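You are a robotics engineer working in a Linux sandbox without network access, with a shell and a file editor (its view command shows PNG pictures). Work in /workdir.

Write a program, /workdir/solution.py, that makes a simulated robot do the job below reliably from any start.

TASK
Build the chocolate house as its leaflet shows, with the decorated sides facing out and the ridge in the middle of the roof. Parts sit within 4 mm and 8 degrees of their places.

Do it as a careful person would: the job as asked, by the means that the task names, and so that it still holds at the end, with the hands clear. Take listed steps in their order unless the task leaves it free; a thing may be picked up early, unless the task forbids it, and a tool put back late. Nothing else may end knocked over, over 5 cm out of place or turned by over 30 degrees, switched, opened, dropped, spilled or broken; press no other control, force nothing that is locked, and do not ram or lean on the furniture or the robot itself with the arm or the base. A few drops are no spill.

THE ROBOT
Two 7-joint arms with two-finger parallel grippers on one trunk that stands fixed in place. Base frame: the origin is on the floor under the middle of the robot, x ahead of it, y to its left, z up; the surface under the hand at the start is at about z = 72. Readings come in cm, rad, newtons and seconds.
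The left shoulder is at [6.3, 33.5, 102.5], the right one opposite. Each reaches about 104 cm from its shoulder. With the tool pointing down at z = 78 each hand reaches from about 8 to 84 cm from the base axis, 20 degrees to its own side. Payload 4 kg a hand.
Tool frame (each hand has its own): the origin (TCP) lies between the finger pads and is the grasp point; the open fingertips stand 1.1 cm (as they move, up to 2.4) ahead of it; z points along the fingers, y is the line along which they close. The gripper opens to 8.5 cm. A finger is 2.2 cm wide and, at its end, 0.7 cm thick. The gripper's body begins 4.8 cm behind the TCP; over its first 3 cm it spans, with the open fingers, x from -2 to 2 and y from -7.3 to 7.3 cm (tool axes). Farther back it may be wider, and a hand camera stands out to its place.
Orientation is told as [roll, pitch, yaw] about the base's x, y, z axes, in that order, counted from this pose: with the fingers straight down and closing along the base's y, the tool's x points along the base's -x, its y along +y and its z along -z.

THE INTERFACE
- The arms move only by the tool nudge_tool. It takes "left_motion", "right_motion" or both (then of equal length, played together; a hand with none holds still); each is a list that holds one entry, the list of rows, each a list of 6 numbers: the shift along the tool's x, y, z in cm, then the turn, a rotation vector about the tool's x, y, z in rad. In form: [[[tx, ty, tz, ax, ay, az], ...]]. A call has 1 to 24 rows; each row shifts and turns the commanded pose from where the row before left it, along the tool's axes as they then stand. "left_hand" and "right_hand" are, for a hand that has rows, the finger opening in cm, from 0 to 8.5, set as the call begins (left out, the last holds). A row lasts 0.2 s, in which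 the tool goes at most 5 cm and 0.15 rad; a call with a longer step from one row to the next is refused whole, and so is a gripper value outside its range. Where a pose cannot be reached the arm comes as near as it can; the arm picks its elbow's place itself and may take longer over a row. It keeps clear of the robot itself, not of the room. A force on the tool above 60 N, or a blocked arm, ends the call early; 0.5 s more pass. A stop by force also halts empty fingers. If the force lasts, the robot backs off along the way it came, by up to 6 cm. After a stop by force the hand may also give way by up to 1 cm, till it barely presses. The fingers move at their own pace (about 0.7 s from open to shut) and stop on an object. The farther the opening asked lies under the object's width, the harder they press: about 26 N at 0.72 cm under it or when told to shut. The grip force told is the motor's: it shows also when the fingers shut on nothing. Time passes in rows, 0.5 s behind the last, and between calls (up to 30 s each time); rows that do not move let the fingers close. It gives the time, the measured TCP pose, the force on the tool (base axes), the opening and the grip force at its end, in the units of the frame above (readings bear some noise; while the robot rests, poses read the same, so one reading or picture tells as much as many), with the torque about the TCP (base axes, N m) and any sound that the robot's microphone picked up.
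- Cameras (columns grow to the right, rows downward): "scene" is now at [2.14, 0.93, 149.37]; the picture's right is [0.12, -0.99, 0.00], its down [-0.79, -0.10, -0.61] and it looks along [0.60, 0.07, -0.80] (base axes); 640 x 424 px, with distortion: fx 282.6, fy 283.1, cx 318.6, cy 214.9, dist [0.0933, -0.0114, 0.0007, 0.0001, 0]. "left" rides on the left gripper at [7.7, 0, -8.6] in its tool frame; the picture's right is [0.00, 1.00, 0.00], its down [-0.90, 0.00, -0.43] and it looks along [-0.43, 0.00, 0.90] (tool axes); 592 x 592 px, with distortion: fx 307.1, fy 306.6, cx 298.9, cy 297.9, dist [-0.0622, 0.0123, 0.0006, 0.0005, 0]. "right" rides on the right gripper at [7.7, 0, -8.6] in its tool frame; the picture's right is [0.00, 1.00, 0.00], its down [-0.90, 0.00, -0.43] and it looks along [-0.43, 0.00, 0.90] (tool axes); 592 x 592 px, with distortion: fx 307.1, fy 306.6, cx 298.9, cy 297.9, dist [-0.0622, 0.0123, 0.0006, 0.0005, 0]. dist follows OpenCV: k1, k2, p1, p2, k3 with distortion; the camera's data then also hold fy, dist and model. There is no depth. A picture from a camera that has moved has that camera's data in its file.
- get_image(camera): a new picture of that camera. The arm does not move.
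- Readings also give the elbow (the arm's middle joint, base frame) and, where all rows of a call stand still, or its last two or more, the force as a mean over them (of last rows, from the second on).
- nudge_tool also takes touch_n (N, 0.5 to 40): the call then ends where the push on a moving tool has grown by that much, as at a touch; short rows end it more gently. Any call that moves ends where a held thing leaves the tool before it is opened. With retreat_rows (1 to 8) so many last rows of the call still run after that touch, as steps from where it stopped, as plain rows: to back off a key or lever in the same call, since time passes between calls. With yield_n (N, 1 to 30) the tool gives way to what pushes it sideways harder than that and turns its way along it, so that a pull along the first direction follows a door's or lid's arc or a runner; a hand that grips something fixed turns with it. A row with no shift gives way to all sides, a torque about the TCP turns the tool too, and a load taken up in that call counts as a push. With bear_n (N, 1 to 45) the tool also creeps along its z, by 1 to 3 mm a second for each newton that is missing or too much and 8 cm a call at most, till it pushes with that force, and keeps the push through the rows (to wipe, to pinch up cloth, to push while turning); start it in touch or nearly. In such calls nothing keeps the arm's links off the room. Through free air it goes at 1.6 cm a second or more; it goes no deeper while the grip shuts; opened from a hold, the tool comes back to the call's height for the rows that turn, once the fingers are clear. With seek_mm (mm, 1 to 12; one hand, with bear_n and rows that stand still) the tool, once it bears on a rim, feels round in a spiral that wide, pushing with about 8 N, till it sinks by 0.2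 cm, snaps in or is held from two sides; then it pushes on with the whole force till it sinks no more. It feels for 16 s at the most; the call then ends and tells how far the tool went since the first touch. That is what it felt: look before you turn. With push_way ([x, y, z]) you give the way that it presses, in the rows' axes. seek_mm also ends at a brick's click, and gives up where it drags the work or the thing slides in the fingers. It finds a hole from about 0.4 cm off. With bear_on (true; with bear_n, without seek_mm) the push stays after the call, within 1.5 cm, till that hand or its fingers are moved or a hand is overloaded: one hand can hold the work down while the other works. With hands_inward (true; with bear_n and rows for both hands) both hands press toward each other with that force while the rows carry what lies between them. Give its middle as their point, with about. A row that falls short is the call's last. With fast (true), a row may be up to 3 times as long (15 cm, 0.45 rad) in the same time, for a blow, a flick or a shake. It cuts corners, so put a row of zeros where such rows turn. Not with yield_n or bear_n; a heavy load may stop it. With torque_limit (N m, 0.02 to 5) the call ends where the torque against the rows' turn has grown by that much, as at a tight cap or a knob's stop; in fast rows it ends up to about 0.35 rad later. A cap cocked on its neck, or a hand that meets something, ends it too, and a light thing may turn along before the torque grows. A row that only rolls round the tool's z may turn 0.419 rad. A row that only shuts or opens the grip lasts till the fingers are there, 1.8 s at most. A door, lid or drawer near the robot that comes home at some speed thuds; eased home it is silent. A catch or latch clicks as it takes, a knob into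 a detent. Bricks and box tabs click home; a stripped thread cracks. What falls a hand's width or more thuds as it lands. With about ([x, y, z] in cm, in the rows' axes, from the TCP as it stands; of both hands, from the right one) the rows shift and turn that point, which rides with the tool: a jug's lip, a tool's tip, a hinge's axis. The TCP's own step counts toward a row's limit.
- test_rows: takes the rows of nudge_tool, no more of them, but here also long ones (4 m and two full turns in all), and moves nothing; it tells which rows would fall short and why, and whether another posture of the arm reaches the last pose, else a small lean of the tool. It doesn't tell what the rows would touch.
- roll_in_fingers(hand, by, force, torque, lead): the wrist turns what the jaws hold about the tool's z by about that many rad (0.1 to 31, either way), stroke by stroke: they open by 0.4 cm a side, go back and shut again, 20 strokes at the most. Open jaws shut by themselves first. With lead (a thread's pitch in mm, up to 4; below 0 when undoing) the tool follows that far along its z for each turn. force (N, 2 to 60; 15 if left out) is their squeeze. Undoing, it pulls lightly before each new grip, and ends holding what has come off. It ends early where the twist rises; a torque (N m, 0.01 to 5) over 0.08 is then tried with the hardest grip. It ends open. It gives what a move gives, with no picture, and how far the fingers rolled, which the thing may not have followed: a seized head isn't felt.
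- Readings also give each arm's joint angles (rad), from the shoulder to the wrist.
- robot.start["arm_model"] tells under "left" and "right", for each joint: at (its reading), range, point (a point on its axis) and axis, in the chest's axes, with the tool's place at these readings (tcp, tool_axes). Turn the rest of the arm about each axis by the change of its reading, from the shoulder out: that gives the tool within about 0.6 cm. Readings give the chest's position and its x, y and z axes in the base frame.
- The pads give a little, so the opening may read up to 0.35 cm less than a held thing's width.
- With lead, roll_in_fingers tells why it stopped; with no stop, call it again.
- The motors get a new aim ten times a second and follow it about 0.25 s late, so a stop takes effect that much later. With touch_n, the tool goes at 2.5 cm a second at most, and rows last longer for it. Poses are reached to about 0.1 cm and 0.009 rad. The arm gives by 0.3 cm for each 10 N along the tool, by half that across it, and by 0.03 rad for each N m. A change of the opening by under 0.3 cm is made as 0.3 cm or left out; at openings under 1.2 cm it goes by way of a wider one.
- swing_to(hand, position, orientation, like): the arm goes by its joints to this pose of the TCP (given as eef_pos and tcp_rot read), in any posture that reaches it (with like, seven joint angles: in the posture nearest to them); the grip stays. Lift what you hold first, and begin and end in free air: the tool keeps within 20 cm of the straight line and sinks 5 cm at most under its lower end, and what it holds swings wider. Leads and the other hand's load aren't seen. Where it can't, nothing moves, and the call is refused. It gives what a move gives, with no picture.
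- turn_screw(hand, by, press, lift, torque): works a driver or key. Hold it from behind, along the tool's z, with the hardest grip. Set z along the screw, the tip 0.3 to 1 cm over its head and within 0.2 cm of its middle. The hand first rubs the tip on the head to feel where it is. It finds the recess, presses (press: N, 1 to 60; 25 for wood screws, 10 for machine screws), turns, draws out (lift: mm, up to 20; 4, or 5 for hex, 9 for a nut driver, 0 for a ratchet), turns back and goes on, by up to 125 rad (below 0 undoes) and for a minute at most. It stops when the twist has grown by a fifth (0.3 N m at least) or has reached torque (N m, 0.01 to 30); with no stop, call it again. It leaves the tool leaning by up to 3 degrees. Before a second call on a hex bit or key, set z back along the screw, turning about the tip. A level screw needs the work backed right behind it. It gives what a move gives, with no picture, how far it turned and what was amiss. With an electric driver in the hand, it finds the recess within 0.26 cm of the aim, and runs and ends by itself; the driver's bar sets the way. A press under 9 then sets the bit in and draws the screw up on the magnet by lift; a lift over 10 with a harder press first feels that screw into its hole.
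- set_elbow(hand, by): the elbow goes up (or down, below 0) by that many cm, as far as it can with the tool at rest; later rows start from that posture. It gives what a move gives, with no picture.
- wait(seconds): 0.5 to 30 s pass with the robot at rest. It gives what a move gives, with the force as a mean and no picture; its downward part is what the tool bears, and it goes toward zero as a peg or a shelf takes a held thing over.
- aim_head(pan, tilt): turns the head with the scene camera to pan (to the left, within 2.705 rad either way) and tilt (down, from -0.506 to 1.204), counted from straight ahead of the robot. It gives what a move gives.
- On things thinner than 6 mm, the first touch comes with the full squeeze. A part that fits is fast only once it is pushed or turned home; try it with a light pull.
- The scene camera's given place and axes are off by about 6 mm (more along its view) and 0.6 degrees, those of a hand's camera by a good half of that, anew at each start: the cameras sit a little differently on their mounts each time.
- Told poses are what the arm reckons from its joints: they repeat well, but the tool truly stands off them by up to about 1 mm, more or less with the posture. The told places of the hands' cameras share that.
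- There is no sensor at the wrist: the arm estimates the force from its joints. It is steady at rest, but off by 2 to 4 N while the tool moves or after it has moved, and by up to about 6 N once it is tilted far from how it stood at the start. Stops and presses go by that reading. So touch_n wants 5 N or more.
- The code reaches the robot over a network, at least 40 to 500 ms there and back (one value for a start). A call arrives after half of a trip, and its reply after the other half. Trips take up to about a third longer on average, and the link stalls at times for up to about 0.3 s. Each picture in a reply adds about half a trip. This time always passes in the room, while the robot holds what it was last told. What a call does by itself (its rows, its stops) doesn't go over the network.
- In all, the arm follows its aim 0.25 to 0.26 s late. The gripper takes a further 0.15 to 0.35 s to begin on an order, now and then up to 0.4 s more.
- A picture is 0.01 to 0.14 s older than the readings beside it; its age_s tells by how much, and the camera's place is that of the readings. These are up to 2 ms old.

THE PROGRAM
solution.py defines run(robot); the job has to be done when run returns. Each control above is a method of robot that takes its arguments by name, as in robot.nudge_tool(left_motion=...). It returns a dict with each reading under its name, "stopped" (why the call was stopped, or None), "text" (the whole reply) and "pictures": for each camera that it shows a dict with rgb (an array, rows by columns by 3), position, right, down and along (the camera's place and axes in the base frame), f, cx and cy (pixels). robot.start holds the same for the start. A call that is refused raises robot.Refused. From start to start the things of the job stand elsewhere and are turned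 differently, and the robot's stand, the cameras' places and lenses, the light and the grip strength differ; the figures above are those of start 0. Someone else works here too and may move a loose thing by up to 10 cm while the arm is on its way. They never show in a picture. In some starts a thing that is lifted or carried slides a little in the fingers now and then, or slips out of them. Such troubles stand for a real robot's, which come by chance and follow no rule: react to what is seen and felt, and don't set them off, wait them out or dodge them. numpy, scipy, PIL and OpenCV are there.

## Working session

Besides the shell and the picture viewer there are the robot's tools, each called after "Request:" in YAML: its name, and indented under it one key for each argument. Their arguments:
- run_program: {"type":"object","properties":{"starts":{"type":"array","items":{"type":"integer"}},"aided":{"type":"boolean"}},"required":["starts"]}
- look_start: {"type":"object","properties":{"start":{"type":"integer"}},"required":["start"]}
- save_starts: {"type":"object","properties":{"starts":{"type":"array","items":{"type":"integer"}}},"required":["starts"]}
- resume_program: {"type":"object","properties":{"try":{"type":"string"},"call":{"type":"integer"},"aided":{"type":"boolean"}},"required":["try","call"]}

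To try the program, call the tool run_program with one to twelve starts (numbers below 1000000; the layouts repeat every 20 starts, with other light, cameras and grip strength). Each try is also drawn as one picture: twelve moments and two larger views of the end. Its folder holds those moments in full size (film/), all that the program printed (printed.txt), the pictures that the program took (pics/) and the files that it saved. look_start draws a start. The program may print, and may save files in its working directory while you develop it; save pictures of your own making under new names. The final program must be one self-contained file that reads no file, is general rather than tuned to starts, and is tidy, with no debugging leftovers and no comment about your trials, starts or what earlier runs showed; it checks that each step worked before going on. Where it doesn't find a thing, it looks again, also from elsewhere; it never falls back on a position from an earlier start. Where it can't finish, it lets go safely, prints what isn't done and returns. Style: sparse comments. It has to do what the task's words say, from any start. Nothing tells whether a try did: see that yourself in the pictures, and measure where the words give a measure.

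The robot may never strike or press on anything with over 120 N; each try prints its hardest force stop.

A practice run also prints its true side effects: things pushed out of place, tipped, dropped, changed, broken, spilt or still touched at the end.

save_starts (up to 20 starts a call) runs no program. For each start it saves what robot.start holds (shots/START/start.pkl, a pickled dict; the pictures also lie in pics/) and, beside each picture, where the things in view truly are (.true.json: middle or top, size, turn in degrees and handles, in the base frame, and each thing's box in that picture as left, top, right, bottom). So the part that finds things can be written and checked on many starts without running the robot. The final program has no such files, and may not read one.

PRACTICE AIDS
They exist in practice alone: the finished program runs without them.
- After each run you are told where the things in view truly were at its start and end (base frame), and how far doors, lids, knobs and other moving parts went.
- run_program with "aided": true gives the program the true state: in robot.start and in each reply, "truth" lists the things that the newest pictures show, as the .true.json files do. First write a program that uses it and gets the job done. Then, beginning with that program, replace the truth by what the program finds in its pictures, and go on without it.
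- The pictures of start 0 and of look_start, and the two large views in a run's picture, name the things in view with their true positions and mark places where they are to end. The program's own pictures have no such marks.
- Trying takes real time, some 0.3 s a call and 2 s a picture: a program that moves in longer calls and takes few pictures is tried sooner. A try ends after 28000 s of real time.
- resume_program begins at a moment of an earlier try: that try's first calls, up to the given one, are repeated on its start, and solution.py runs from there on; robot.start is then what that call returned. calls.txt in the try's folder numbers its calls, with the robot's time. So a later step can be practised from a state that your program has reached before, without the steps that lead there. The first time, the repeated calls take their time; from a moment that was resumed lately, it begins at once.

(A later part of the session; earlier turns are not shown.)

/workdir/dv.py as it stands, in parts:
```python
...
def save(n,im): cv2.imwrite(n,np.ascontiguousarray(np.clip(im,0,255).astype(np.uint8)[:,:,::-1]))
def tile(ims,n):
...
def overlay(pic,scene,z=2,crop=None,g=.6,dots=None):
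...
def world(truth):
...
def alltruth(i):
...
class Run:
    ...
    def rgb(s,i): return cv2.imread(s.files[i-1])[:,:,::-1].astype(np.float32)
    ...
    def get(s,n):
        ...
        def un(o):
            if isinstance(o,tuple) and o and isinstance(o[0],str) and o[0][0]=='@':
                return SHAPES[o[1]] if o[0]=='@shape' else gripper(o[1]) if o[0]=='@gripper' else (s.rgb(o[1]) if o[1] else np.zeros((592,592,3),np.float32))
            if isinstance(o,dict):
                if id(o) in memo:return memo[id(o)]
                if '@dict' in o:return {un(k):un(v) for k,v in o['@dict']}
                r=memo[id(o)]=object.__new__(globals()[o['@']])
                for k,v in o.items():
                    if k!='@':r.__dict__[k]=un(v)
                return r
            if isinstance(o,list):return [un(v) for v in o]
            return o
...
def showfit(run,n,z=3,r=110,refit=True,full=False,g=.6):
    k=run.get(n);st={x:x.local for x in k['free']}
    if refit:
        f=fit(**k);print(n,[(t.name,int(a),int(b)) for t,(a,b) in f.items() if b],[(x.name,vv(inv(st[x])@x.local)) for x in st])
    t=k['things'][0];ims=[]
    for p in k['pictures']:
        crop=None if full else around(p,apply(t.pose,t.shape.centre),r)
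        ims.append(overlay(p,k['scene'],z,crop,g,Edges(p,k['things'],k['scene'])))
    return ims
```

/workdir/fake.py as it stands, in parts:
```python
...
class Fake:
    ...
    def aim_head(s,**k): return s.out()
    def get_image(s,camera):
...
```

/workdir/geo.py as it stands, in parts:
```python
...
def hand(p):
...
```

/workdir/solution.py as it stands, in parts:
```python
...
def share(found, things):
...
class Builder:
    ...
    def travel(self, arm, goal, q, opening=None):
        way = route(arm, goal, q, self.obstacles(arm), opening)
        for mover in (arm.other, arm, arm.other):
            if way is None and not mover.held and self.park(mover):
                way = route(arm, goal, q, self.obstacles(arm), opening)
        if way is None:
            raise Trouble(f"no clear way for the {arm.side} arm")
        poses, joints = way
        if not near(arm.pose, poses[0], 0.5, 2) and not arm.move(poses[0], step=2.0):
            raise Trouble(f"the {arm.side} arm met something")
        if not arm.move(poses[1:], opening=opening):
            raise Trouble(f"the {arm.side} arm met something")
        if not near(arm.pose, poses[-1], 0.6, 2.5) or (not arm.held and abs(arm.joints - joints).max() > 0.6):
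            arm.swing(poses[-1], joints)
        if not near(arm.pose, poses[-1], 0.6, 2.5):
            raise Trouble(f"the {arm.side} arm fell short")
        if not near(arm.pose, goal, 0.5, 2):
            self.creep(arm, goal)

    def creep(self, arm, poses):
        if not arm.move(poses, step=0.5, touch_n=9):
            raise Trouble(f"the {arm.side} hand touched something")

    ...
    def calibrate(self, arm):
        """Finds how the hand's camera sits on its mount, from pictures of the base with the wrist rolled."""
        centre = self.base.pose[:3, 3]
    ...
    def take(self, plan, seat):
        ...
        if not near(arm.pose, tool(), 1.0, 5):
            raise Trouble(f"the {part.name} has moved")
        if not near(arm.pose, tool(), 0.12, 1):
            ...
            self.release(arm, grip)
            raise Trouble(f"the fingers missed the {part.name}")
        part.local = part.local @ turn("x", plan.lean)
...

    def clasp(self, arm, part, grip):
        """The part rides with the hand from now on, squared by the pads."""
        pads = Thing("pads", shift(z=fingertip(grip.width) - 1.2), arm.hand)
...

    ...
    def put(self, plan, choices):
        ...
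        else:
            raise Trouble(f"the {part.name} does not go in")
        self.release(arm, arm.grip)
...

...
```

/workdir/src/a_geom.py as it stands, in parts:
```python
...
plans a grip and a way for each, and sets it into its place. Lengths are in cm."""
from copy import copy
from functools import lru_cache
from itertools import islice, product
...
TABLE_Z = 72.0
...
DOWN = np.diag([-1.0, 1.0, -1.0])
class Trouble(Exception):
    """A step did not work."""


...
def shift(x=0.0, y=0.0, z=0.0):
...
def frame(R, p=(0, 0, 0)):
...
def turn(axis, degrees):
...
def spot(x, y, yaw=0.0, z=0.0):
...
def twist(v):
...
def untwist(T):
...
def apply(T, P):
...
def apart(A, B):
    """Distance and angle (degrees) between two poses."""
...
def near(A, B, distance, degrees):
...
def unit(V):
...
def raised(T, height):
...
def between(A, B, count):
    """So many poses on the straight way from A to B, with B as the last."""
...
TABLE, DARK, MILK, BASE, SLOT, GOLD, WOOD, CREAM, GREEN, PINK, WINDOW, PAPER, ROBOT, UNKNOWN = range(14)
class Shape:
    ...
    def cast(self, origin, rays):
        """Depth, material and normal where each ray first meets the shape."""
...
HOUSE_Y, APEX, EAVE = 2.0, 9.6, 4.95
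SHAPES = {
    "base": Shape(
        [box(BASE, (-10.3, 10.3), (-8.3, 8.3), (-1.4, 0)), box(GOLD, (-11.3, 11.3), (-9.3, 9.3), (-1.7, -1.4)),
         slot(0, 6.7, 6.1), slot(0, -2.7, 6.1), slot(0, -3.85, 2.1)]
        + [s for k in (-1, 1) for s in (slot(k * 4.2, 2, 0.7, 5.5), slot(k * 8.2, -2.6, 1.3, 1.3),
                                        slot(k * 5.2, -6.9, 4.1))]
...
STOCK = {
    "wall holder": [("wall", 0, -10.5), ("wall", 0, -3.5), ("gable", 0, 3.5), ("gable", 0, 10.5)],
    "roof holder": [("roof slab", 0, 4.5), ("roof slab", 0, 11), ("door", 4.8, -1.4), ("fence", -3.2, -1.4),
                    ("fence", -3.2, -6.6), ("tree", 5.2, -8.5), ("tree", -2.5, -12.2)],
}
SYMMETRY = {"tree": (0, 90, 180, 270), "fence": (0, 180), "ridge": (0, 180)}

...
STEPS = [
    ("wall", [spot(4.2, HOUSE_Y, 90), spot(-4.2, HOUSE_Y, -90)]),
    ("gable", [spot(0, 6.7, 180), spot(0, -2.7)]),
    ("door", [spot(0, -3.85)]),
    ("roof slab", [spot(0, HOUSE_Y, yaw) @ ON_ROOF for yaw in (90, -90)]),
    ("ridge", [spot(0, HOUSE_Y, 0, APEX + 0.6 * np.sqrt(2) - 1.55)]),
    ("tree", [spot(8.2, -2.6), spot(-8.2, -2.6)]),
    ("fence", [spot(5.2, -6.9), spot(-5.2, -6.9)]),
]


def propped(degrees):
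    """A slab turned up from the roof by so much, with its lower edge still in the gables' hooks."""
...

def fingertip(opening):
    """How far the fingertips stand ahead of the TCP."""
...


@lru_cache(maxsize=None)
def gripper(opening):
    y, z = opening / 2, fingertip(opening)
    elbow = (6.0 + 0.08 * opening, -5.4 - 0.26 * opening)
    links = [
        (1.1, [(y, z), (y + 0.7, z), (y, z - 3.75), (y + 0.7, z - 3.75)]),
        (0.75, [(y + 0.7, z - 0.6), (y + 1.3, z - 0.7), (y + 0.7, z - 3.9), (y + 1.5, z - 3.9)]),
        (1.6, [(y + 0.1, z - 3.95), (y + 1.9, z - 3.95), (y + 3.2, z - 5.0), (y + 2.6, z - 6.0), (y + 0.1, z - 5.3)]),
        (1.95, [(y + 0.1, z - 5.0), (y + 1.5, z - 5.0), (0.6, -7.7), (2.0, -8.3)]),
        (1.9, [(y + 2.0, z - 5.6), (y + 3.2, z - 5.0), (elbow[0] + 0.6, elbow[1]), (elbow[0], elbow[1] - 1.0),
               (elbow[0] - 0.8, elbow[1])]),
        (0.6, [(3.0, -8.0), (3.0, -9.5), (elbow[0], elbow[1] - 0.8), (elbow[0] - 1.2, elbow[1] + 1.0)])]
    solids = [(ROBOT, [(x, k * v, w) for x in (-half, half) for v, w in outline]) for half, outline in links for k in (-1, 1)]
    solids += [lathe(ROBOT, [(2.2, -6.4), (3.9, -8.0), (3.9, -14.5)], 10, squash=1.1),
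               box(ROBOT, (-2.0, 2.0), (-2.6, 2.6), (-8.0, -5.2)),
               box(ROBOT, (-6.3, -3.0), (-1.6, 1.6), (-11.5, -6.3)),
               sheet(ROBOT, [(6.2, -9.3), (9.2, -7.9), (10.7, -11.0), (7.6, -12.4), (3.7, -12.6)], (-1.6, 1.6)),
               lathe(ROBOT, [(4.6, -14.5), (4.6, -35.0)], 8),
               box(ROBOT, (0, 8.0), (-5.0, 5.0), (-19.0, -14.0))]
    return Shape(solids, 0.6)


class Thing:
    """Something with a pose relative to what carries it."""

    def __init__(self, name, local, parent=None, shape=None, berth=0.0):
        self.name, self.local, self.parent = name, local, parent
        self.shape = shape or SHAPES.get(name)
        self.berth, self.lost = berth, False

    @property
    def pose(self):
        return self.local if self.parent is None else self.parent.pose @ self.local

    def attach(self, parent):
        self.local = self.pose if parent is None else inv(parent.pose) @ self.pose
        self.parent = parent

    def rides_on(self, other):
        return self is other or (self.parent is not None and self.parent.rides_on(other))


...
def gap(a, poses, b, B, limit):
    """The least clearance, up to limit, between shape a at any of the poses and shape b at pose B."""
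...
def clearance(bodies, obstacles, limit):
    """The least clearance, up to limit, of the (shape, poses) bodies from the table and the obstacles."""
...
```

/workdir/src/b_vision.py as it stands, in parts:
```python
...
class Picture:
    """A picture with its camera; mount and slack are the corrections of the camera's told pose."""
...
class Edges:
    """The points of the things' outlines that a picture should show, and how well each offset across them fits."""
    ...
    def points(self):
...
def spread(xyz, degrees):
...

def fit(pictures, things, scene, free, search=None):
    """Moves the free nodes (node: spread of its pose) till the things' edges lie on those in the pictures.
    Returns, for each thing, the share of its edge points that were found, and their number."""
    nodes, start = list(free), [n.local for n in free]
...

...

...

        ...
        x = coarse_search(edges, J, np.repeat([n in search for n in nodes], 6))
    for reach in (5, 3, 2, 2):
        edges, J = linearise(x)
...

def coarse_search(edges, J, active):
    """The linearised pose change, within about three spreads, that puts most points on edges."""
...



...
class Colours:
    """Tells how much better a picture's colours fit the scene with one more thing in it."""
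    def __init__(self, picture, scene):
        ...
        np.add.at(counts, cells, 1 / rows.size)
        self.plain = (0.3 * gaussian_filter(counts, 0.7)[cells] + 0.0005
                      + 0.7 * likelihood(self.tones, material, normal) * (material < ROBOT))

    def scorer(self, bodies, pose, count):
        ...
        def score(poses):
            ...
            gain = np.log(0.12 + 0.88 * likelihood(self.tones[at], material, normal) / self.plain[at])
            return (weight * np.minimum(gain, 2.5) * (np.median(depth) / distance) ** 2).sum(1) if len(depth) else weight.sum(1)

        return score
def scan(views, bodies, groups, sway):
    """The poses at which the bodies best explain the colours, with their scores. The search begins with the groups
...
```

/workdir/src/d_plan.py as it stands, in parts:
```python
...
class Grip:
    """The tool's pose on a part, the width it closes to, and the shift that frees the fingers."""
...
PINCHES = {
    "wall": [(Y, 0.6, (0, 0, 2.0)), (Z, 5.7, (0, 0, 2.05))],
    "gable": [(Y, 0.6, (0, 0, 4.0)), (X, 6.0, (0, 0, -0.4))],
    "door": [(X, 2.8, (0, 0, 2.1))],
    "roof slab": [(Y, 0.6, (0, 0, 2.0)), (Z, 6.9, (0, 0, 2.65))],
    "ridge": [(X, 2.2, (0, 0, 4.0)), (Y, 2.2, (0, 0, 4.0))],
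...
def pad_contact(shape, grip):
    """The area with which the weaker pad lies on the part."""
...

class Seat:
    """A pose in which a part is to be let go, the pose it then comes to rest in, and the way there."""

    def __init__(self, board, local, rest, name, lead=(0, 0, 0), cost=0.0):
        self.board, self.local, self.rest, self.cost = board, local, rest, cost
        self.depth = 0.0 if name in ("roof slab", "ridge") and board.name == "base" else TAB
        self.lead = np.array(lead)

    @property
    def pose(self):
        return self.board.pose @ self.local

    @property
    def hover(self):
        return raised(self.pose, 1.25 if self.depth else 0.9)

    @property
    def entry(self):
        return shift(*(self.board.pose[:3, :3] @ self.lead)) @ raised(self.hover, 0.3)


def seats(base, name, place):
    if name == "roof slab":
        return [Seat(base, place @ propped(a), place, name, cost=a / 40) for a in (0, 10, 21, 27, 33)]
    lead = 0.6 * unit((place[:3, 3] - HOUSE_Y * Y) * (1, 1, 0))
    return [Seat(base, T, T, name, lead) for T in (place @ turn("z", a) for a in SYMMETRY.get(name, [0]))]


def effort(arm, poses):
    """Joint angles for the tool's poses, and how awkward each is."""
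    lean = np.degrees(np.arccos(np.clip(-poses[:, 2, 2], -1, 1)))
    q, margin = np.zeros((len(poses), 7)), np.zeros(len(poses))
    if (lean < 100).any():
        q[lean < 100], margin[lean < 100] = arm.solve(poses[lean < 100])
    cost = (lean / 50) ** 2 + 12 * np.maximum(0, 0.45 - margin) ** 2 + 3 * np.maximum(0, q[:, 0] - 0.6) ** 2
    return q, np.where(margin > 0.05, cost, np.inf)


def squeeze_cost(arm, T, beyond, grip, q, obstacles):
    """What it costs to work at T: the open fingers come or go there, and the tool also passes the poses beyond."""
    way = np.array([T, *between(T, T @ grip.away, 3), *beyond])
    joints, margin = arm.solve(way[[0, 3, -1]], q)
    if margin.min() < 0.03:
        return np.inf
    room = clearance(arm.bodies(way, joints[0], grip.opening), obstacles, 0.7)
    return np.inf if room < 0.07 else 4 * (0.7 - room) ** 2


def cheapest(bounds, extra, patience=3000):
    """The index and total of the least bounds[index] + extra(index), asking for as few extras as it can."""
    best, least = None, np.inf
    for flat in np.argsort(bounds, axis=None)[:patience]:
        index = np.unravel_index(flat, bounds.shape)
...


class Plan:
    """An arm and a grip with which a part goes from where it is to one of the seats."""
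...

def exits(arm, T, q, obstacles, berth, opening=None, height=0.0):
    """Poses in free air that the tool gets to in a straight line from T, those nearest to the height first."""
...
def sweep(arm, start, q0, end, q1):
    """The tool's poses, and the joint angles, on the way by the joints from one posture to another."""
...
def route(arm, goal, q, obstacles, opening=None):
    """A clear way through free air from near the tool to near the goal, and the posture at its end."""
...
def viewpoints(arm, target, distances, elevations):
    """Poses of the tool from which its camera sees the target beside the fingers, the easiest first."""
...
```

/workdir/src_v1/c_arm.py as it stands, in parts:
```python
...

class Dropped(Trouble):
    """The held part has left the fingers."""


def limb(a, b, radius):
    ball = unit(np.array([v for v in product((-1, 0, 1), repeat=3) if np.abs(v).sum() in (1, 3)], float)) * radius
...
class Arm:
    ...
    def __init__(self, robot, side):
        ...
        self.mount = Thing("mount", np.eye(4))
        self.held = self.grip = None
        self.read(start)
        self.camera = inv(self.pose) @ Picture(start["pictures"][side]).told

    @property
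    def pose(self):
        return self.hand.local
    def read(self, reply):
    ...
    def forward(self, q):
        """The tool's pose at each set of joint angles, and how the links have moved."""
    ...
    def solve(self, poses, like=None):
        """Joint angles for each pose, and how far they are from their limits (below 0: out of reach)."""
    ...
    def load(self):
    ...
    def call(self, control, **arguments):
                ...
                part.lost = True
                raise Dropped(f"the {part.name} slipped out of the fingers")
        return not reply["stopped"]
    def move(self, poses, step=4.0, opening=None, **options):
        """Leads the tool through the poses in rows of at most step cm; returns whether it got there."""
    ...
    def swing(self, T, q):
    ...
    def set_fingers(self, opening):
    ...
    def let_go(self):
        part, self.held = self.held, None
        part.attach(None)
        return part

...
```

View /workdir/v/a.png

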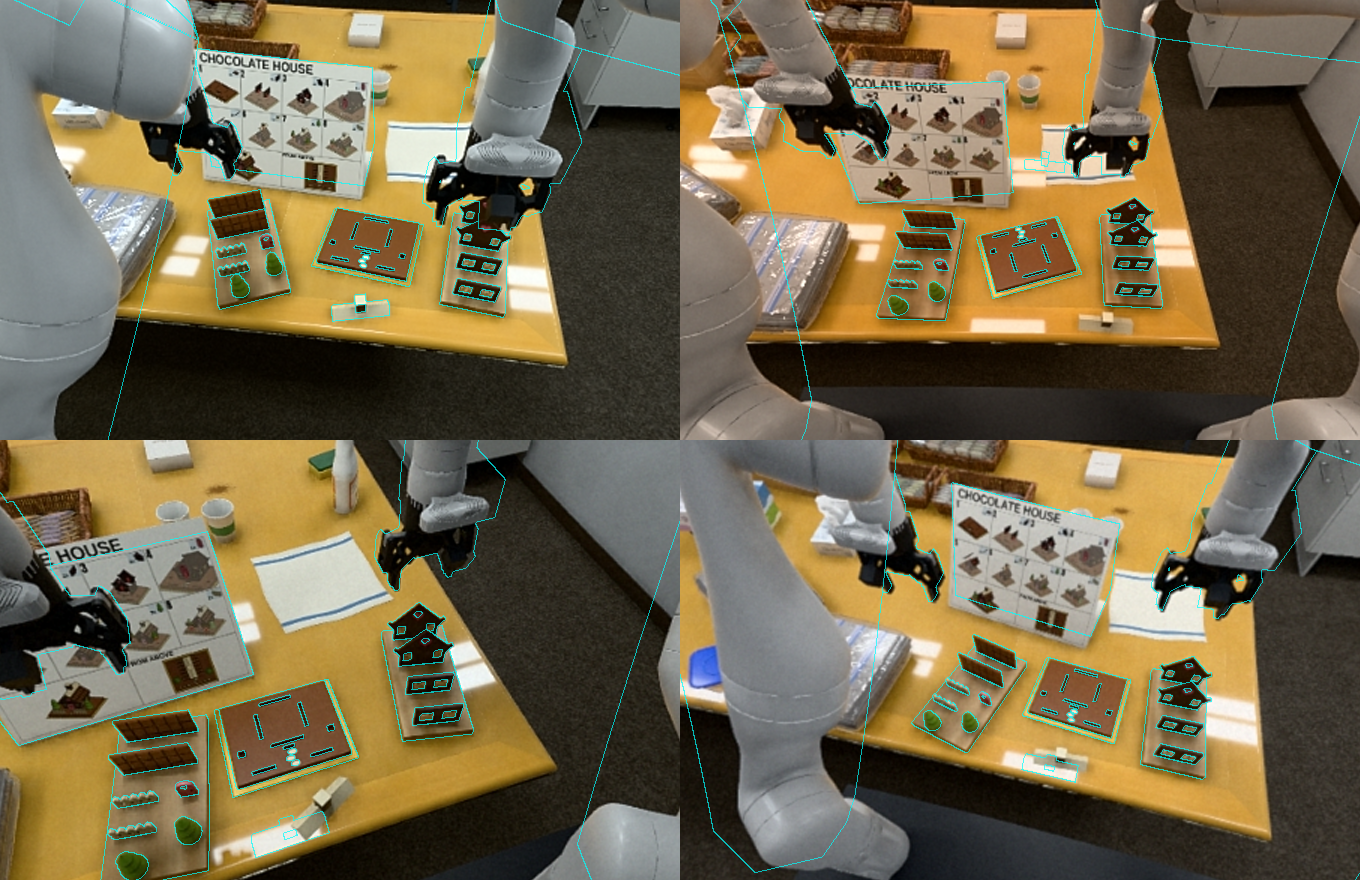

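```bash
cd /workdir; python3 - <<'E'
p='src/b_vision.py';s=open(p).read()
s=s.replace('''        self.plain = (0.3 * gaussian_filter(counts, 0.7)[cells] + 0.0005
''','''        glare = (material == TABLE) * np.clip((rgb[..., 1] - 195) / 30, 0, 1)
        self.plain = (0.3 * gaussian_filter(counts, 0.7)[cells] + 0.0005 + 0.02 * glare
''')
s=s.replace('''            return (weight * np.minimum(gain, 2.5) * (np.median(depth) / distance) ** 2).sum(1) if len(depth) else weight.sum(1)
''','''            return (weight * np.minimum(gain, 2.5) * ((self.eye[2] - TABLE_Z) / distance) ** 2).sum(1)
''')
open(p,'w').write(s)
E
cat > s1.py <<'E'
from dv import *
import sys
class R: pass
def lattice(T,centre,half,step):
    g=np.array(list(product(*(np.arange(-(h//step),h//step+1)*step+c for c,h in zip(centre,half)))))
    P=np.tile(T,(len(g),1,1));P[:,:2,3]+=g;return P
for i in map(int,sys.argv[1:]):
    r=R();r.start=pickle.load(open(f'shots/{i}/start.pkl','rb'));arms=[Arm(r,s) for s in('left','right')]
    W={t.name:t for t in world(alltruth(i))};scene=[t for a in arms for t in (a.hand,*a.links)]
    p=Picture(r.start['pictures']['scene']);out=[];t0=time.time()
    for name in ('base','roof holder','wall holder','leaflet','ridge'):
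        v=Colours(p,scene)
        th=Thing(name,np.eye(4));grp=[th]+[Thing(k,spot(x,y),th) for k,x,y in STOCK.get(name,[])]
        step,dy={'ridge':(1.2,15),'leaflet':(3,15)}.get(name,(2.5,15))
        groups=[lattice(spot(0,0,a,72-th.shape.low[2]),(60,0),(40,55),step) for a in range(0,180 if name in SYMMETRY or name=='leaflet' else 360,dy)]
        f=scan([v],[(t.shape,t.pose) for t in grp],groups,spread((step/2,step/2,0),(0,0,6)))
        scene=scene+grp;c=[]
        for sc,T in f[:5]:
            if sc<f[0][0]*.6:break
            th.local=T
            ff=fit([p],grp,scene,{th:spread((.5,.5,0),(0,0,2))},[th]);h,n=np.sum(list(ff.values()),0);c.append((sc*(h/(n+8))**2,sc,h/(n+8),th.local))
        c.sort(key=lambda c:-c[0]);th.local=c[0][3]
        e=untwist(inv(W[name].pose)@th.pose) if name in W else np.zeros(6);a=np.degrees(e[5])
        if name in('ridge','leaflet'):a=(a+90)%180-90
        other=[x[0] for x in c if not near(x[3],th.local,3,20) and not (name in('ridge','leaflet') and near(x[3]@turn('z',180),th.local,3,20))]+[0]
        out.append('%s %.0f/%.0f e%.2f d%.1f a%.0f%s'%(name[:4],c[0][0],other[0],c[0][2],norm(e[:2]),a,' XXX' if norm(e[:2])>2.5 or abs(a)>8 else ''))
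    print(i,'%.0fs'%(time.time()-t0),' | '.join(out),flush=True)
    save(f'v/s{i}.png',overlay(p,scene,1.5,None,1))
E
export OMP_NUM_THREADS=1; python3 s1.py $(seq 0 19) > /tmp/a & python3 s1.py $(seq 20 39) > /tmp/b; wait; cat /tmp/a /tmp/b
```

```text
0 10s base 269/112 e0.86 d0.5 a0 | roof 359/0 e0.93 d0.4 a0 | wall 249/0 e0.98 d0.5 a0 | leaf 554/0 e0.82 d1.1 a0 | ridg 51/0 e0.94 d0.4 a-0
1 9s base 410/158 e0.98 d1.1 a0 | roof 436/0 e0.94 d1.1 a-1 | wall 301/0 e0.94 d0.9 a-1 | leaf 434/0 e0.71 d1.7 a0 | ridg 66/0 e0.96 d0.8 a-1
2 8s base 359/138 e0.87 d0.3 a-0 | roof 351/0 e0.91 d0.4 a-0 | wall 261/0 e0.97 d0.1 a-0 | leaf 446/0 e0.76 d1.1 a-0 | ridg 51/0 e0.96 d0.1 a-0
3 9s base 435/170 e0.99 d0.2 a-0 | roof 425/0 e0.90 d0.3 a0 | wall 205/0 e0.92 d0.3 a-0 | leaf 445/0 e0.82 d0.8 a-0 | ridg 53/0 e0.90 d0.3 a-1
4 9s base 363/155 e0.98 d0.4 a-0 | roof 379/0 e0.89 d0.6 a-0 | wall 227/0 e0.97 d0.5 a-0 | leaf 389/0 e0.80 d0.5 a-0 | ridg 52/0 e0.92 d0.6 a0
5 9s base 350/157 e0.95 d0.6 a1 | roof 363/0 e0.93 d0.8 a0 | wall 260/0 e0.97 d0.5 a1 | leaf 514/0 e0.83 d0.0 a0 | ridg 57/0 e0.94 d0.6 a1
6 8s base 333/120 e0.94 d0.7 a-0 | roof 390/0 e0.92 d0.4 a1 | wall 225/0 e0.91 d1.3 a-0 | leaf 227/0 e0.62 d0.4 a-0 | ridg 52/0 e0.97 d0.7 a0
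7 9s base 419/161 e0.95 d1.1 a0 | roof 420/0 e0.93 d0.9 a0 | wall 277/0 e0.94 d1.5 a1 | leaf 344/0 e0.72 d1.3 a1 | ridg 64/0 e0.96 d1.2 a1
8 9s base 350/112 e0.91 d0.2 a0 | roof 378/0 e0.92 d0.2 a-0 | wall 277/0 e0.95 d0.3 a0 | leaf 200/0 e0.60 d3.9 a8 XXX | ridg 54/0 e0.93 d0.1 a-0
9 9s base 302/0 e0.91 d1.0 a0 | roof 290/0 e0.88 d0.9 a0 | wall 322/164 e0.94 d0.9 a0 | leaf 481/0 e0.77 d1.8 a0 | ridg 55/0 e0.84 d0.8 a-1
10 9s base 232/78 e0.90 d0.8 a0 | roof 351/0 e0.91 d0.7 a-0 | wall 287/0 e0.96 d0.9 a-0 | leaf 366/320 e0.71 d0.0 a0 | ridg 51/0 e0.90 d0.8 a-0
11 8s base 407/128 e0.92 d0.4 a-0 | roof 369/0 e0.92 d0.4 a0 | wall 349/0 e0.96 d0.5 a-0 | leaf 491/0 e0.78 d0.8 a1 | ridg 52/0 e0.83 d0.5 a2
12 9s base 311/129 e0.92 d2.7 a-1 XXX | roof 340/0 e0.91 d2.7 a-0 XXX | wall 192/0 e0.89 d2.2 a0 | leaf 338/0 e0.72 d10.1 a-1 XXX | ridg 55/0 e0.94 d2.4 a-1
13 10s base 306/108 e0.84 d1.2 a-1 | roof 384/0 e0.92 d1.2 a-0 | wall 199/0 e0.91 d1.4 a0 | leaf 357/0 e0.74 d2.3 a-1 | ridg 64/0 e0.95 d1.0 a-1
14 9s base 378/98 e0.96 d0.5 a0 | roof 360/0 e0.89 d0.3 a0 | wall 205/0 e0.94 d0.0 a0 | leaf 336/0 e0.63 d0.9 a0 | ridg 50/0 e0.93 d0.7 a1
15 9s base 248/101 e0.84 d1.3 a0 | roof 301/0 e0.87 d1.1 a1 | wall 116/0 e0.94 d1.4 a0 | leaf 578/0 e0.84 d0.0 a0 | ridg 48/0 e0.95 d1.0 a-0
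16 9s base 279/100 e0.84 d0.6 a0 | roof 441/0 e0.92 d0.5 a-0 | wall 195/0 e0.96 d0.6 a-0 | leaf 306/0 e0.79 d1.1 a0 | ridg 62/0 e0.93 d0.4 a-0
17 9s base 395/139 e0.94 d1.4 a0 | roof 397/0 e0.90 d1.3 a0 | wall 241/0 e0.95 d1.4 a-0 | leaf 404/0 e0.80 d1.7 a0 | ridg 75/0 e0.95 d1.3 a1
18 8s base 417/132 e0.91 d0.3 a-0 | roof 387/0 e0.92 d0.3 a-1 | wall 266/0 e0.94 d0.5 a0 | leaf 548/0 e0.87 d0.7 a-1 | ridg 67/0 e0.97 d0.4 a0
19 8s base 379/124 e0.89 d1.4 a0 | roof 425/0 e0.91 d1.2 a0 | wall 235/0 e0.93 d1.4 a1 | leaf 316/203 e0.74 d2.4 a0 | ridg 65/0 e0.97 d1.1 a-0
20 9s base 278/126 e0.87 d0.2 a0 | roof 338/0 e0.91 d0.5 a-0 | wall 241/0 e0.95 d0.2 a0 | leaf 481/0 e0.77 d0.0 a0 | ridg 55/0 e0.94 d0.3 a-1
21 9s base 370/153 e0.96 d0.6 a0 | roof 385/0 e0.88 d0.7 a-1 | wall 245/0 e0.95 d0.6 a-1 | leaf 623/313 e0.77 d0.0 a0 | ridg 70/0 e0.97 d0.4 a-1
22 8s base 392/124 e0.91 d0.5 a-0 | roof 395/0 e0.90 d0.4 a-0 | wall 337/0 e0.97 d0.6 a-0 | leaf 362/0 e0.78 d1.2 a-0 | ridg 62/0 e0.95 d0.4 a-0
23 8s base 382/164 e0.91 d1.5 a0 | roof 404/0 e0.93 d1.5 a0 | wall 203/0 e0.97 d1.3 a0 | leaf 374/0 e0.72 d2.4 a-0 | ridg 57/0 e0.91 d1.3 a-0
24 9s base 337/130 e0.95 d1.1 a1 | roof 383/0 e0.90 d1.0 a1 | wall 225/0 e0.99 d1.3 a0 | leaf 389/0 e0.85 d1.7 a1 | ridg 49/0 e0.92 d0.9 a0
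25 9s base 382/167 e0.96 d1.9 a0 | roof 320/0 e0.92 d1.8 a0 | wall 277/0 e0.93 d2.1 a-0 | leaf 328/246 e0.78 d1.2 a-0 | ridg 63/0 e0.96 d1.8 a-0
26 9s base 281/104 e0.88 d0.5 a-0 | roof 419/0 e0.93 d0.5 a0 | wall 241/0 e0.96 d0.6 a-0 | leaf 628/0 e0.82 d0.4 a-0 | ridg 61/0 e0.93 d0.6 a0
27 9s base 350/146 e0.97 d0.3 a0 | roof 445/0 e0.92 d0.4 a0 | wall 241/0 e0.95 d0.3 a1 | leaf 392/0 e0.85 d0.5 a1 | ridg 69/0 e0.97 d0.2 a1
28 9s base 347/140 e0.93 d1.1 a1 | roof 320/0 e0.91 d0.9 a1 | wall 175/0 e0.95 d1.4 a2 | leaf 402/0 e0.80 d0.0 a0 | ridg 46/0 e0.91 d0.8 a1
29 10s base 299/80 e0.83 d1.2 a0 | roof 322/0 e0.81 d0.7 a0 | wall 223/106 e0.87 d1.3 a-0 | leaf 339/0 e0.61 d1.0 a-0 | ridg 60/0 e0.87 d0.8 a-0
30 9s base 303/93 e0.89 d0.7 a1 | roof 389/0 e0.93 d0.9 a1 | wall 303/0 e0.99 d0.5 a0 | leaf 492/0 e0.74 d0.0 a0 | ridg 56/0 e0.94 d0.6 a0
31 9s base 400/117 e0.91 d0.9 a-0 | roof 425/0 e0.91 d1.1 a-0 | wall 322/0 e0.96 d0.7 a0 | leaf 557/0 e0.74 d0.7 a1 | ridg 27/0 e0.62 d0.9 a0
32 9s base 302/141 e0.89 d1.9 a1 | roof 341/0 e0.90 d1.8 a1 | wall 258/0 e0.97 d1.8 a1 | leaf 484/0 e0.86 d0.0 a0 | ridg 54/0 e0.96 d1.6 a-0
33 10s base 380/0 e0.97 d0.5 a-0 | roof 399/0 e0.90 d0.8 a1 | wall 206/0 e0.94 d0.3 a1 | leaf 389/0 e0.75 d0.4 a0 | ridg 59/0 e0.94 d0.4 a1
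34 9s base 329/122 e0.96 d1.1 a0 | roof 286/0 e0.90 d1.0 a-1 | wall 217/0 e0.95 d1.0 a0 | leaf 329/0 e0.77 d0.0 a0 | ridg 38/0 e0.83 d0.8 a-1
35 9s base 283/110 e0.92 d1.1 a-0 | roof 359/0 e0.92 d1.1 a0 | wall 162/0 e0.97 d1.5 a-0 | leaf 431/404 e0.76 d0.0 a0 | ridg 54/0 e0.95 d1.2 a-1
36 9s base 343/157 e0.90 d1.5 a2 | roof 426/0 e0.92 d1.4 a2 | wall 202/0 e0.94 d1.8 a1 | leaf 227/0 e0.69 d2.1 a2 | ridg 62/0 e0.97 d1.1 a1
37 9s base 387/128 e0.92 d1.0 a0 | roof 440/0 e0.92 d0.8 a0 | wall 317/0 e0.95 d1.1 a-0 | leaf 397/0 e0.72 d1.2 a1 | ridg 70/0 e0.97 d0.9 a1
38 9s base 418/149 e0.97 d0.5 a0 | roof 428/0 e0.92 d0.8 a-0 | wall 299/0 e0.94 d0.4 a0 | leaf 452/0 e0.80 d0.4 a0 | ridg 64/0 e0.97 d0.5 a1
39 8s base 440/211 e0.97 d0.3 a0 | roof 444/0 e0.92 d0.2 a0 | wall 264/0 e0.96 d0.4 a0 | leaf 461/0 e0.74 d0.7 a-0 | ridg 70/0 e0.97 d0.3 a-0
```

```bash
cd /workdir; python3 - <<'E'
p='src/a_geom.py';s=open(p).read()
s=s.replace('''SYMMETRY = {"tree"''','''TAB_LENGTH = {"wall": 5.4, "gable": 6.0, "roof slab": 12.0, "door": 2.0, "fence": 4.0}
SYMMETRY = {"tree"''')
s=s.replace('''    def rides_on(self, other):''','''    @property
    def root(self):
        return self if self.parent is None else self.parent.root

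    @property
    def middle(self):
        return apply(self.pose, self.shape.centre)

    def rides_on(self, other):''')
s=s.replace('''    def attach(self, parent):
        self.local = self.pose if parent is None else inv(parent.pose) @ self.pose
        self.parent = parent

''','''    def set_down(self, pose):
        """The thing lies at the pose from now on, on a spot of the table of its own."""
        self.parent = Thing("spot", spot(*apply(pose, self.shape.centre)[:2], z=TABLE_Z))
        self.local = inv(self.parent.local) @ pose

    @property
    def loose(self):
        return self.root.name == "spot"

''')
s=s.replace('''def fingertip(opening):''','''def lying(name):
    """The ways in which a thing can lie on a flat top, with its middle over the origin."""
    shape = SHAPES[name]
    turns = {"tree": [turn("x", 101)], "ridge": [turn("y", a) for a in (0, 101, 180)]}.get(
        name, [turn("x", 90), turn("x", -90)] if name in TAB_LENGTH else [np.eye(4)])
    return [shift(*-apply(T, shape.centre)[:2], -apply(T, shape.corners)[:, 2].min()) @ T for T in turns]


def fingertip(opening):''')
open(p,'w').write(s)

p='src/c_arm.py';s=open(p).read()
s=s.replace('''        self.held = self.grip = None
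        self.read(start)
        self.camera = inv(self.pose) @ Picture(start["pictures"][side]).told
''','''        self.held = self.grip = None
        self.calibrated = False
        self.read(start)
        self.lens = Picture(start["pictures"][side])
        self.camera = inv(self.pose) @ self.lens.told
''')
s=s.replace('''        part.attach(None)
''','''        part.set_down(part.pose)
''')
s=s.replace('''class Dropped(Trouble):
    """The held part has left the fingers."""


''','').replace("raise Dropped(","raise Trouble(")
open(p,'w').write(s)

p='src/b_vision.py';s=open(p).read()
s=s.replace('''def fit(pictures, things, scene, free, search=None):
    """Moves the free nodes (node: spread of its pose) till the things' edges lie on those in the pictures.
''','''def fit(pictures, things, scene, free, search=None, reaches=(5, 3, 2, 2)):
    """Moves the free nodes (node: spread of its pose) till the things' edges lie on those in the pictures.
''').replace("for reach in (5, 3, 2, 2):","for reach in reaches:")
s=s.replace('''def coarse_search(''','''def share(found):
    hits, total = np.sum(list(found.values()), 0)
    return hits / (total + 8)


def coarse_search(''')
open(p,'w').write(s)

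p='src/d_plan.py';s=open(p).read()
a=s.index("@lru_cache(maxsize=None)\ndef grips");b=s.index("class Seat:")
s=s[:a]+'''@lru_cache(maxsize=None)
def grips(name):
    shape, found = SHAPES[name], []
    for closing, width, middle in PINCHES[name]:
        first = -Z if closing is not Z else Y
        for degrees in range(-180, 180, 15):
            ahead = Rot.from_rotvec(np.radians(degrees) * closing).apply(first).round(9)
            across = np.cross(closing, ahead)
            if width < 1:
                outline = middle - ahead * (20 - shape.cast(middle - 20 * ahead, ahead[None])[0][0])
                away = 4.0 * Z + abs(ahead[0]) * Z if abs(degrees) <= 45 else -4.5 * ahead
                tips = [outline + 3.0 * ahead] * (abs(degrees) <= 105)
            else:
                away = -3.5 * ahead
                tips = [middle + a * ahead + b * across for a in (1.3, 0.9, 0.5, 0.2) for b in (0, -0.7, 0.7)]
                if name in TAB_LENGTH and abs(ahead[1]) > 0.4:
                    # For a plate that lies flat: the fingertips' leading corner stops just short of its far face.
                    corner = middle + np.sign(ahead[1]) * (0.22 * Y - 1.1 * np.sign(across[1]) * across)
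                    tips += [corner + b * np.cross(closing, Y) for b in (0, -0.4, 0.4, -0.9, 0.9)]
            for tip in tips:
                pair = [Grip(tip, ahead, side * closing, width, away) for side in (-1, 1)]
                area = pad_contact(shape, pair[0])
                if area > 0.17 and gap(gripper(round(width + 0.3, 1)), pair[0].pose, shape, np.eye(4), 0.2) > 0.1:
                    for grip in pair:
                        grip.cost = 0.8 / area + 0.3 * abs((tip - middle) @ across) * (width > 1)
                    found += pair
    return found


'''+s[b:]
a=s.index("class Seat:");b=s.index("def effort(")
s=s[:a]+'''class Seat:
    """A pose on a board in which a part is to be let go, and the pose it then comes to rest in.
    Place is the place in the house that it fills, if any."""

    def __init__(self, board, local, rest, place=None, slotted=True, lead=(0, 0, 0), cost=0.0):
        self.board, self.local, self.rest, self.place = board, local, rest, place
        self.slotted, self.lead, self.cost = slotted, np.array(lead), cost

    @property
    def pose(self):
        return self.board.pose @ self.local

    @property
    def hover(self):
        return raised(self.pose, 1.25 if self.slotted else 0.9)

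    @property
    def entry(self):
        return shift(*(self.board.pose[:3, :3] @ self.lead)) @ raised(self.hover, 0.3)


def seats(base, place):
    name, T = PLACES[place]
    if name == "roof slab":
        return [Seat(base, T @ propped(a), T, place, False, cost=a / 40) for a in (0, 10, 21, 27, 33)]
    lead = 0.6 * unit((T[:3, 3] - HOUSE_Y * Y) * (1, 1, 0))
    return [Seat(base, S, S, place, name != "ridge", lead) for S in (T @ turn("z", a) for a in SYMMETRY.get(name, [0]))]


def spare_seats(part, things):
    """The free slots of the holders that take the part, to grip it anew there."""
    found = []
    for holder in things:
        for name, x, y in STOCK.get(holder.name, []):
            fits = name == part.name or TAB_LENGTH.get(part.name, 99) < TAB_LENGTH.get(name, 0)
            if fits and not any(t.parent is holder and near(t.local, spot(x, y), 2, 360) for t in things):
                found += [Seat(holder, spot(x, y, a), spot(x, y, a), cost=4.0) for a in SYMMETRY.get(part.name, (0, 180))]
    return found


'''+s[b:]
a=s.index("def squeeze_cost(");b=s.index("def cheapest(")
s=s[:a]+'''def squeeze_cost(arm, T, beyond, grip, q, obstacles):
    """What it costs to work at T: the open fingers come or go there, and the tool also passes the poses beyond."""
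    way = np.array([T, *between(T, T @ grip.away, 3), *beyond])
    room = clearance([(gripper(grip.width), T), (gripper(grip.opening), way)], obstacles, 0.7)
    if room < 0.05:
        return np.inf
    joints, margin = arm.solve(way[[0, 3, -1]], q)
    if margin.min() < 0.03 or clearance(arm.bodies(T, joints[0])[-2:], obstacles, 0.7) < 0.5:
        return np.inf
    return 4 * (0.7 - room) ** 2


'''+s[b:]
a=s.index("class Plan:");b=s.index("def exits(")
s=s[:a]+'''def meetings(arm, obstacles):
    """Poses in free air, with joint angles and cost, in which the arm can hold its part out to the other hand."""
    shape, in_hand = arm.load
    turns = Rot.random(500, random_state=0).as_matrix()
    starts = np.array([frame(R, (x, 0, TABLE_Z + 19)) @ shift(*-shape.centre) for R in turns for x in (40, 48)])
    tools = starts @ inv(in_hand)
    inward = -tools[:, 1, 2] * np.sign(arm.points[1, 1])
    starts, tools = starts[inward > 0.3], tools[inward > 0.3]
    q, cost = effort(arm, tools)
    good = (k for k in np.argsort(cost)
            if cost[k] < 4 and clearance(arm.bodies(tools[k], q[k], load=arm.load), obstacles, 3) >= 3)
    return [(starts[k], q[k], cost[k]) for k in islice(good, 60)]


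class Plan:
    """A grip with which the arm gets a part from where it is, even the other hand, to one of the seats.
    Without seats, it is a grip to pick the part up."""

    def __init__(self, arm, part, choices, obstacles):
        self.arm, self.part, self.cost = arm, part, np.inf
        held, giver = arm.held is part, arm.other if arm.other.held is part else None
        others = [t for t in obstacles if t is not part]
        options = [arm.grip] if held else grips(part.name)
        if giver:
            hold = inv(part.pose) @ giver.pose
            options = [g for g in options
                       if gap(gripper(g.opening), [g.pose, g.pose @ g.away], giver.hand.shape, hold, 0.7) >= 0.6]
            starts = meetings(giver, others)
        else:
            # A plate has play in its slot: leaning it there gives the arm some more reach.
            leans = (0, -4, 4, -7, 7) if part.name in ("gable", "roof slab") and part.root.name in STOCK else (0,)
            starts = [(part.pose @ turn("x", lean), lean, abs(lean) / 4) for lean in leans]
        if not options or not starts:
            return
        G = np.array([inv(part.pose) @ arm.pose] if held else [g.pose for g in options])
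        _, first, alike = np.unique(G[:, :3, :3].round(3).reshape(-1, 9) + 0.0, True, True, axis=0)

        def efforts(poses):
            q, cost = effort(arm, (np.array(poses)[:, None] @ G[first]).reshape(-1, 4, 4))
            return q.reshape(len(poses), -1, 7)[:, alike.ravel()], cost.reshape(len(poses), -1)[:, alike.ravel()]

        @lru_cache(maxsize=None)
        def picking(k, g):
            T, q = starts[k][0] @ G[g], pick_q[k, g]
            if giver:
                arms = ghosts(giver.bodies(starts[k][0] @ hold, starts[k][1]))
                return squeeze_cost(arm, T, [T @ shift(z=-8)], options[g], q, others + arms)
            return 0.0 if held else squeeze_cost(arm, T, [raised(T, 1.5)], options[g], q, others)

        @lru_cache(maxsize=None)
        def putting(s, g):
            if not choices:
                return 0.0
            return squeeze_cost(arm, choices[s].pose @ G[g], [choices[s].entry @ G[g]], options[g], put_q[s, g], others)

        pick_q, pick = (arm.joints[None, None], np.zeros((1, 1))) if held else efforts([start[0] for start in starts])
        put_q, put = efforts([seat.pose for seat in choices]) if choices else (pick_q[:1], np.zeros((1, len(G))))
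        pick = pick + [g.cost for g in options] + [[start[2]] for start in starts]
        put = put + ([[seat.cost] for seat in choices] or 0) + abs(part.pose[1, 3] - arm.points[1, 1]) / 40

        def extra(k, s, g):
            return picking(k, g) + putting(s, g) if picking(k, g) < np.inf else np.inf

        best, self.cost = cheapest(pick[:, None] + put, extra)
        if best:
            k, s, g = best
            self.grip, self.seat = options[g], choices[s] if choices else None
            self.pick_q, self.put_q = pick_q[k, g], put_q[s, g]
            self.lean, self.meeting = (0, (starts[k][0] @ hold, starts[k][1])) if giver else (starts[k][1], None)


def ghosts(bodies):
    return [Thing("ghost", poses[0], shape=shape) for shape, poses in bodies]


'''+s[b:]
s=s.replace("def cheapest(bounds, extra, patience=3000):","def cheapest(bounds, extra):").replace("np.argsort(bounds, axis=None)[:patience]","np.argsort(bounds, axis=None)")
open(p,'w').write(s)
p='src/a_geom.py';s=open(p).read()
s=s.replace('''    ("fence", [spot(5.2, -6.9), spot(-5.2, -6.9)]),
]
''','''    ("fence", [spot(5.2, -6.9), spot(-5.2, -6.9)]),
]
PLACES = [(name, T) for name, poses in STEPS for T in poses]
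''')
open(p,'w').write(s)
E
cat > src/e_build.py <<'E'

# ---------------------------------------------------------------- getting about

class Robot:
    """The two arms and the things that they know of."""

    def __init__(self, robot):
        self.robot = robot
        self.arms = left, right = Arm(robot, "left"), Arm(robot, "right")
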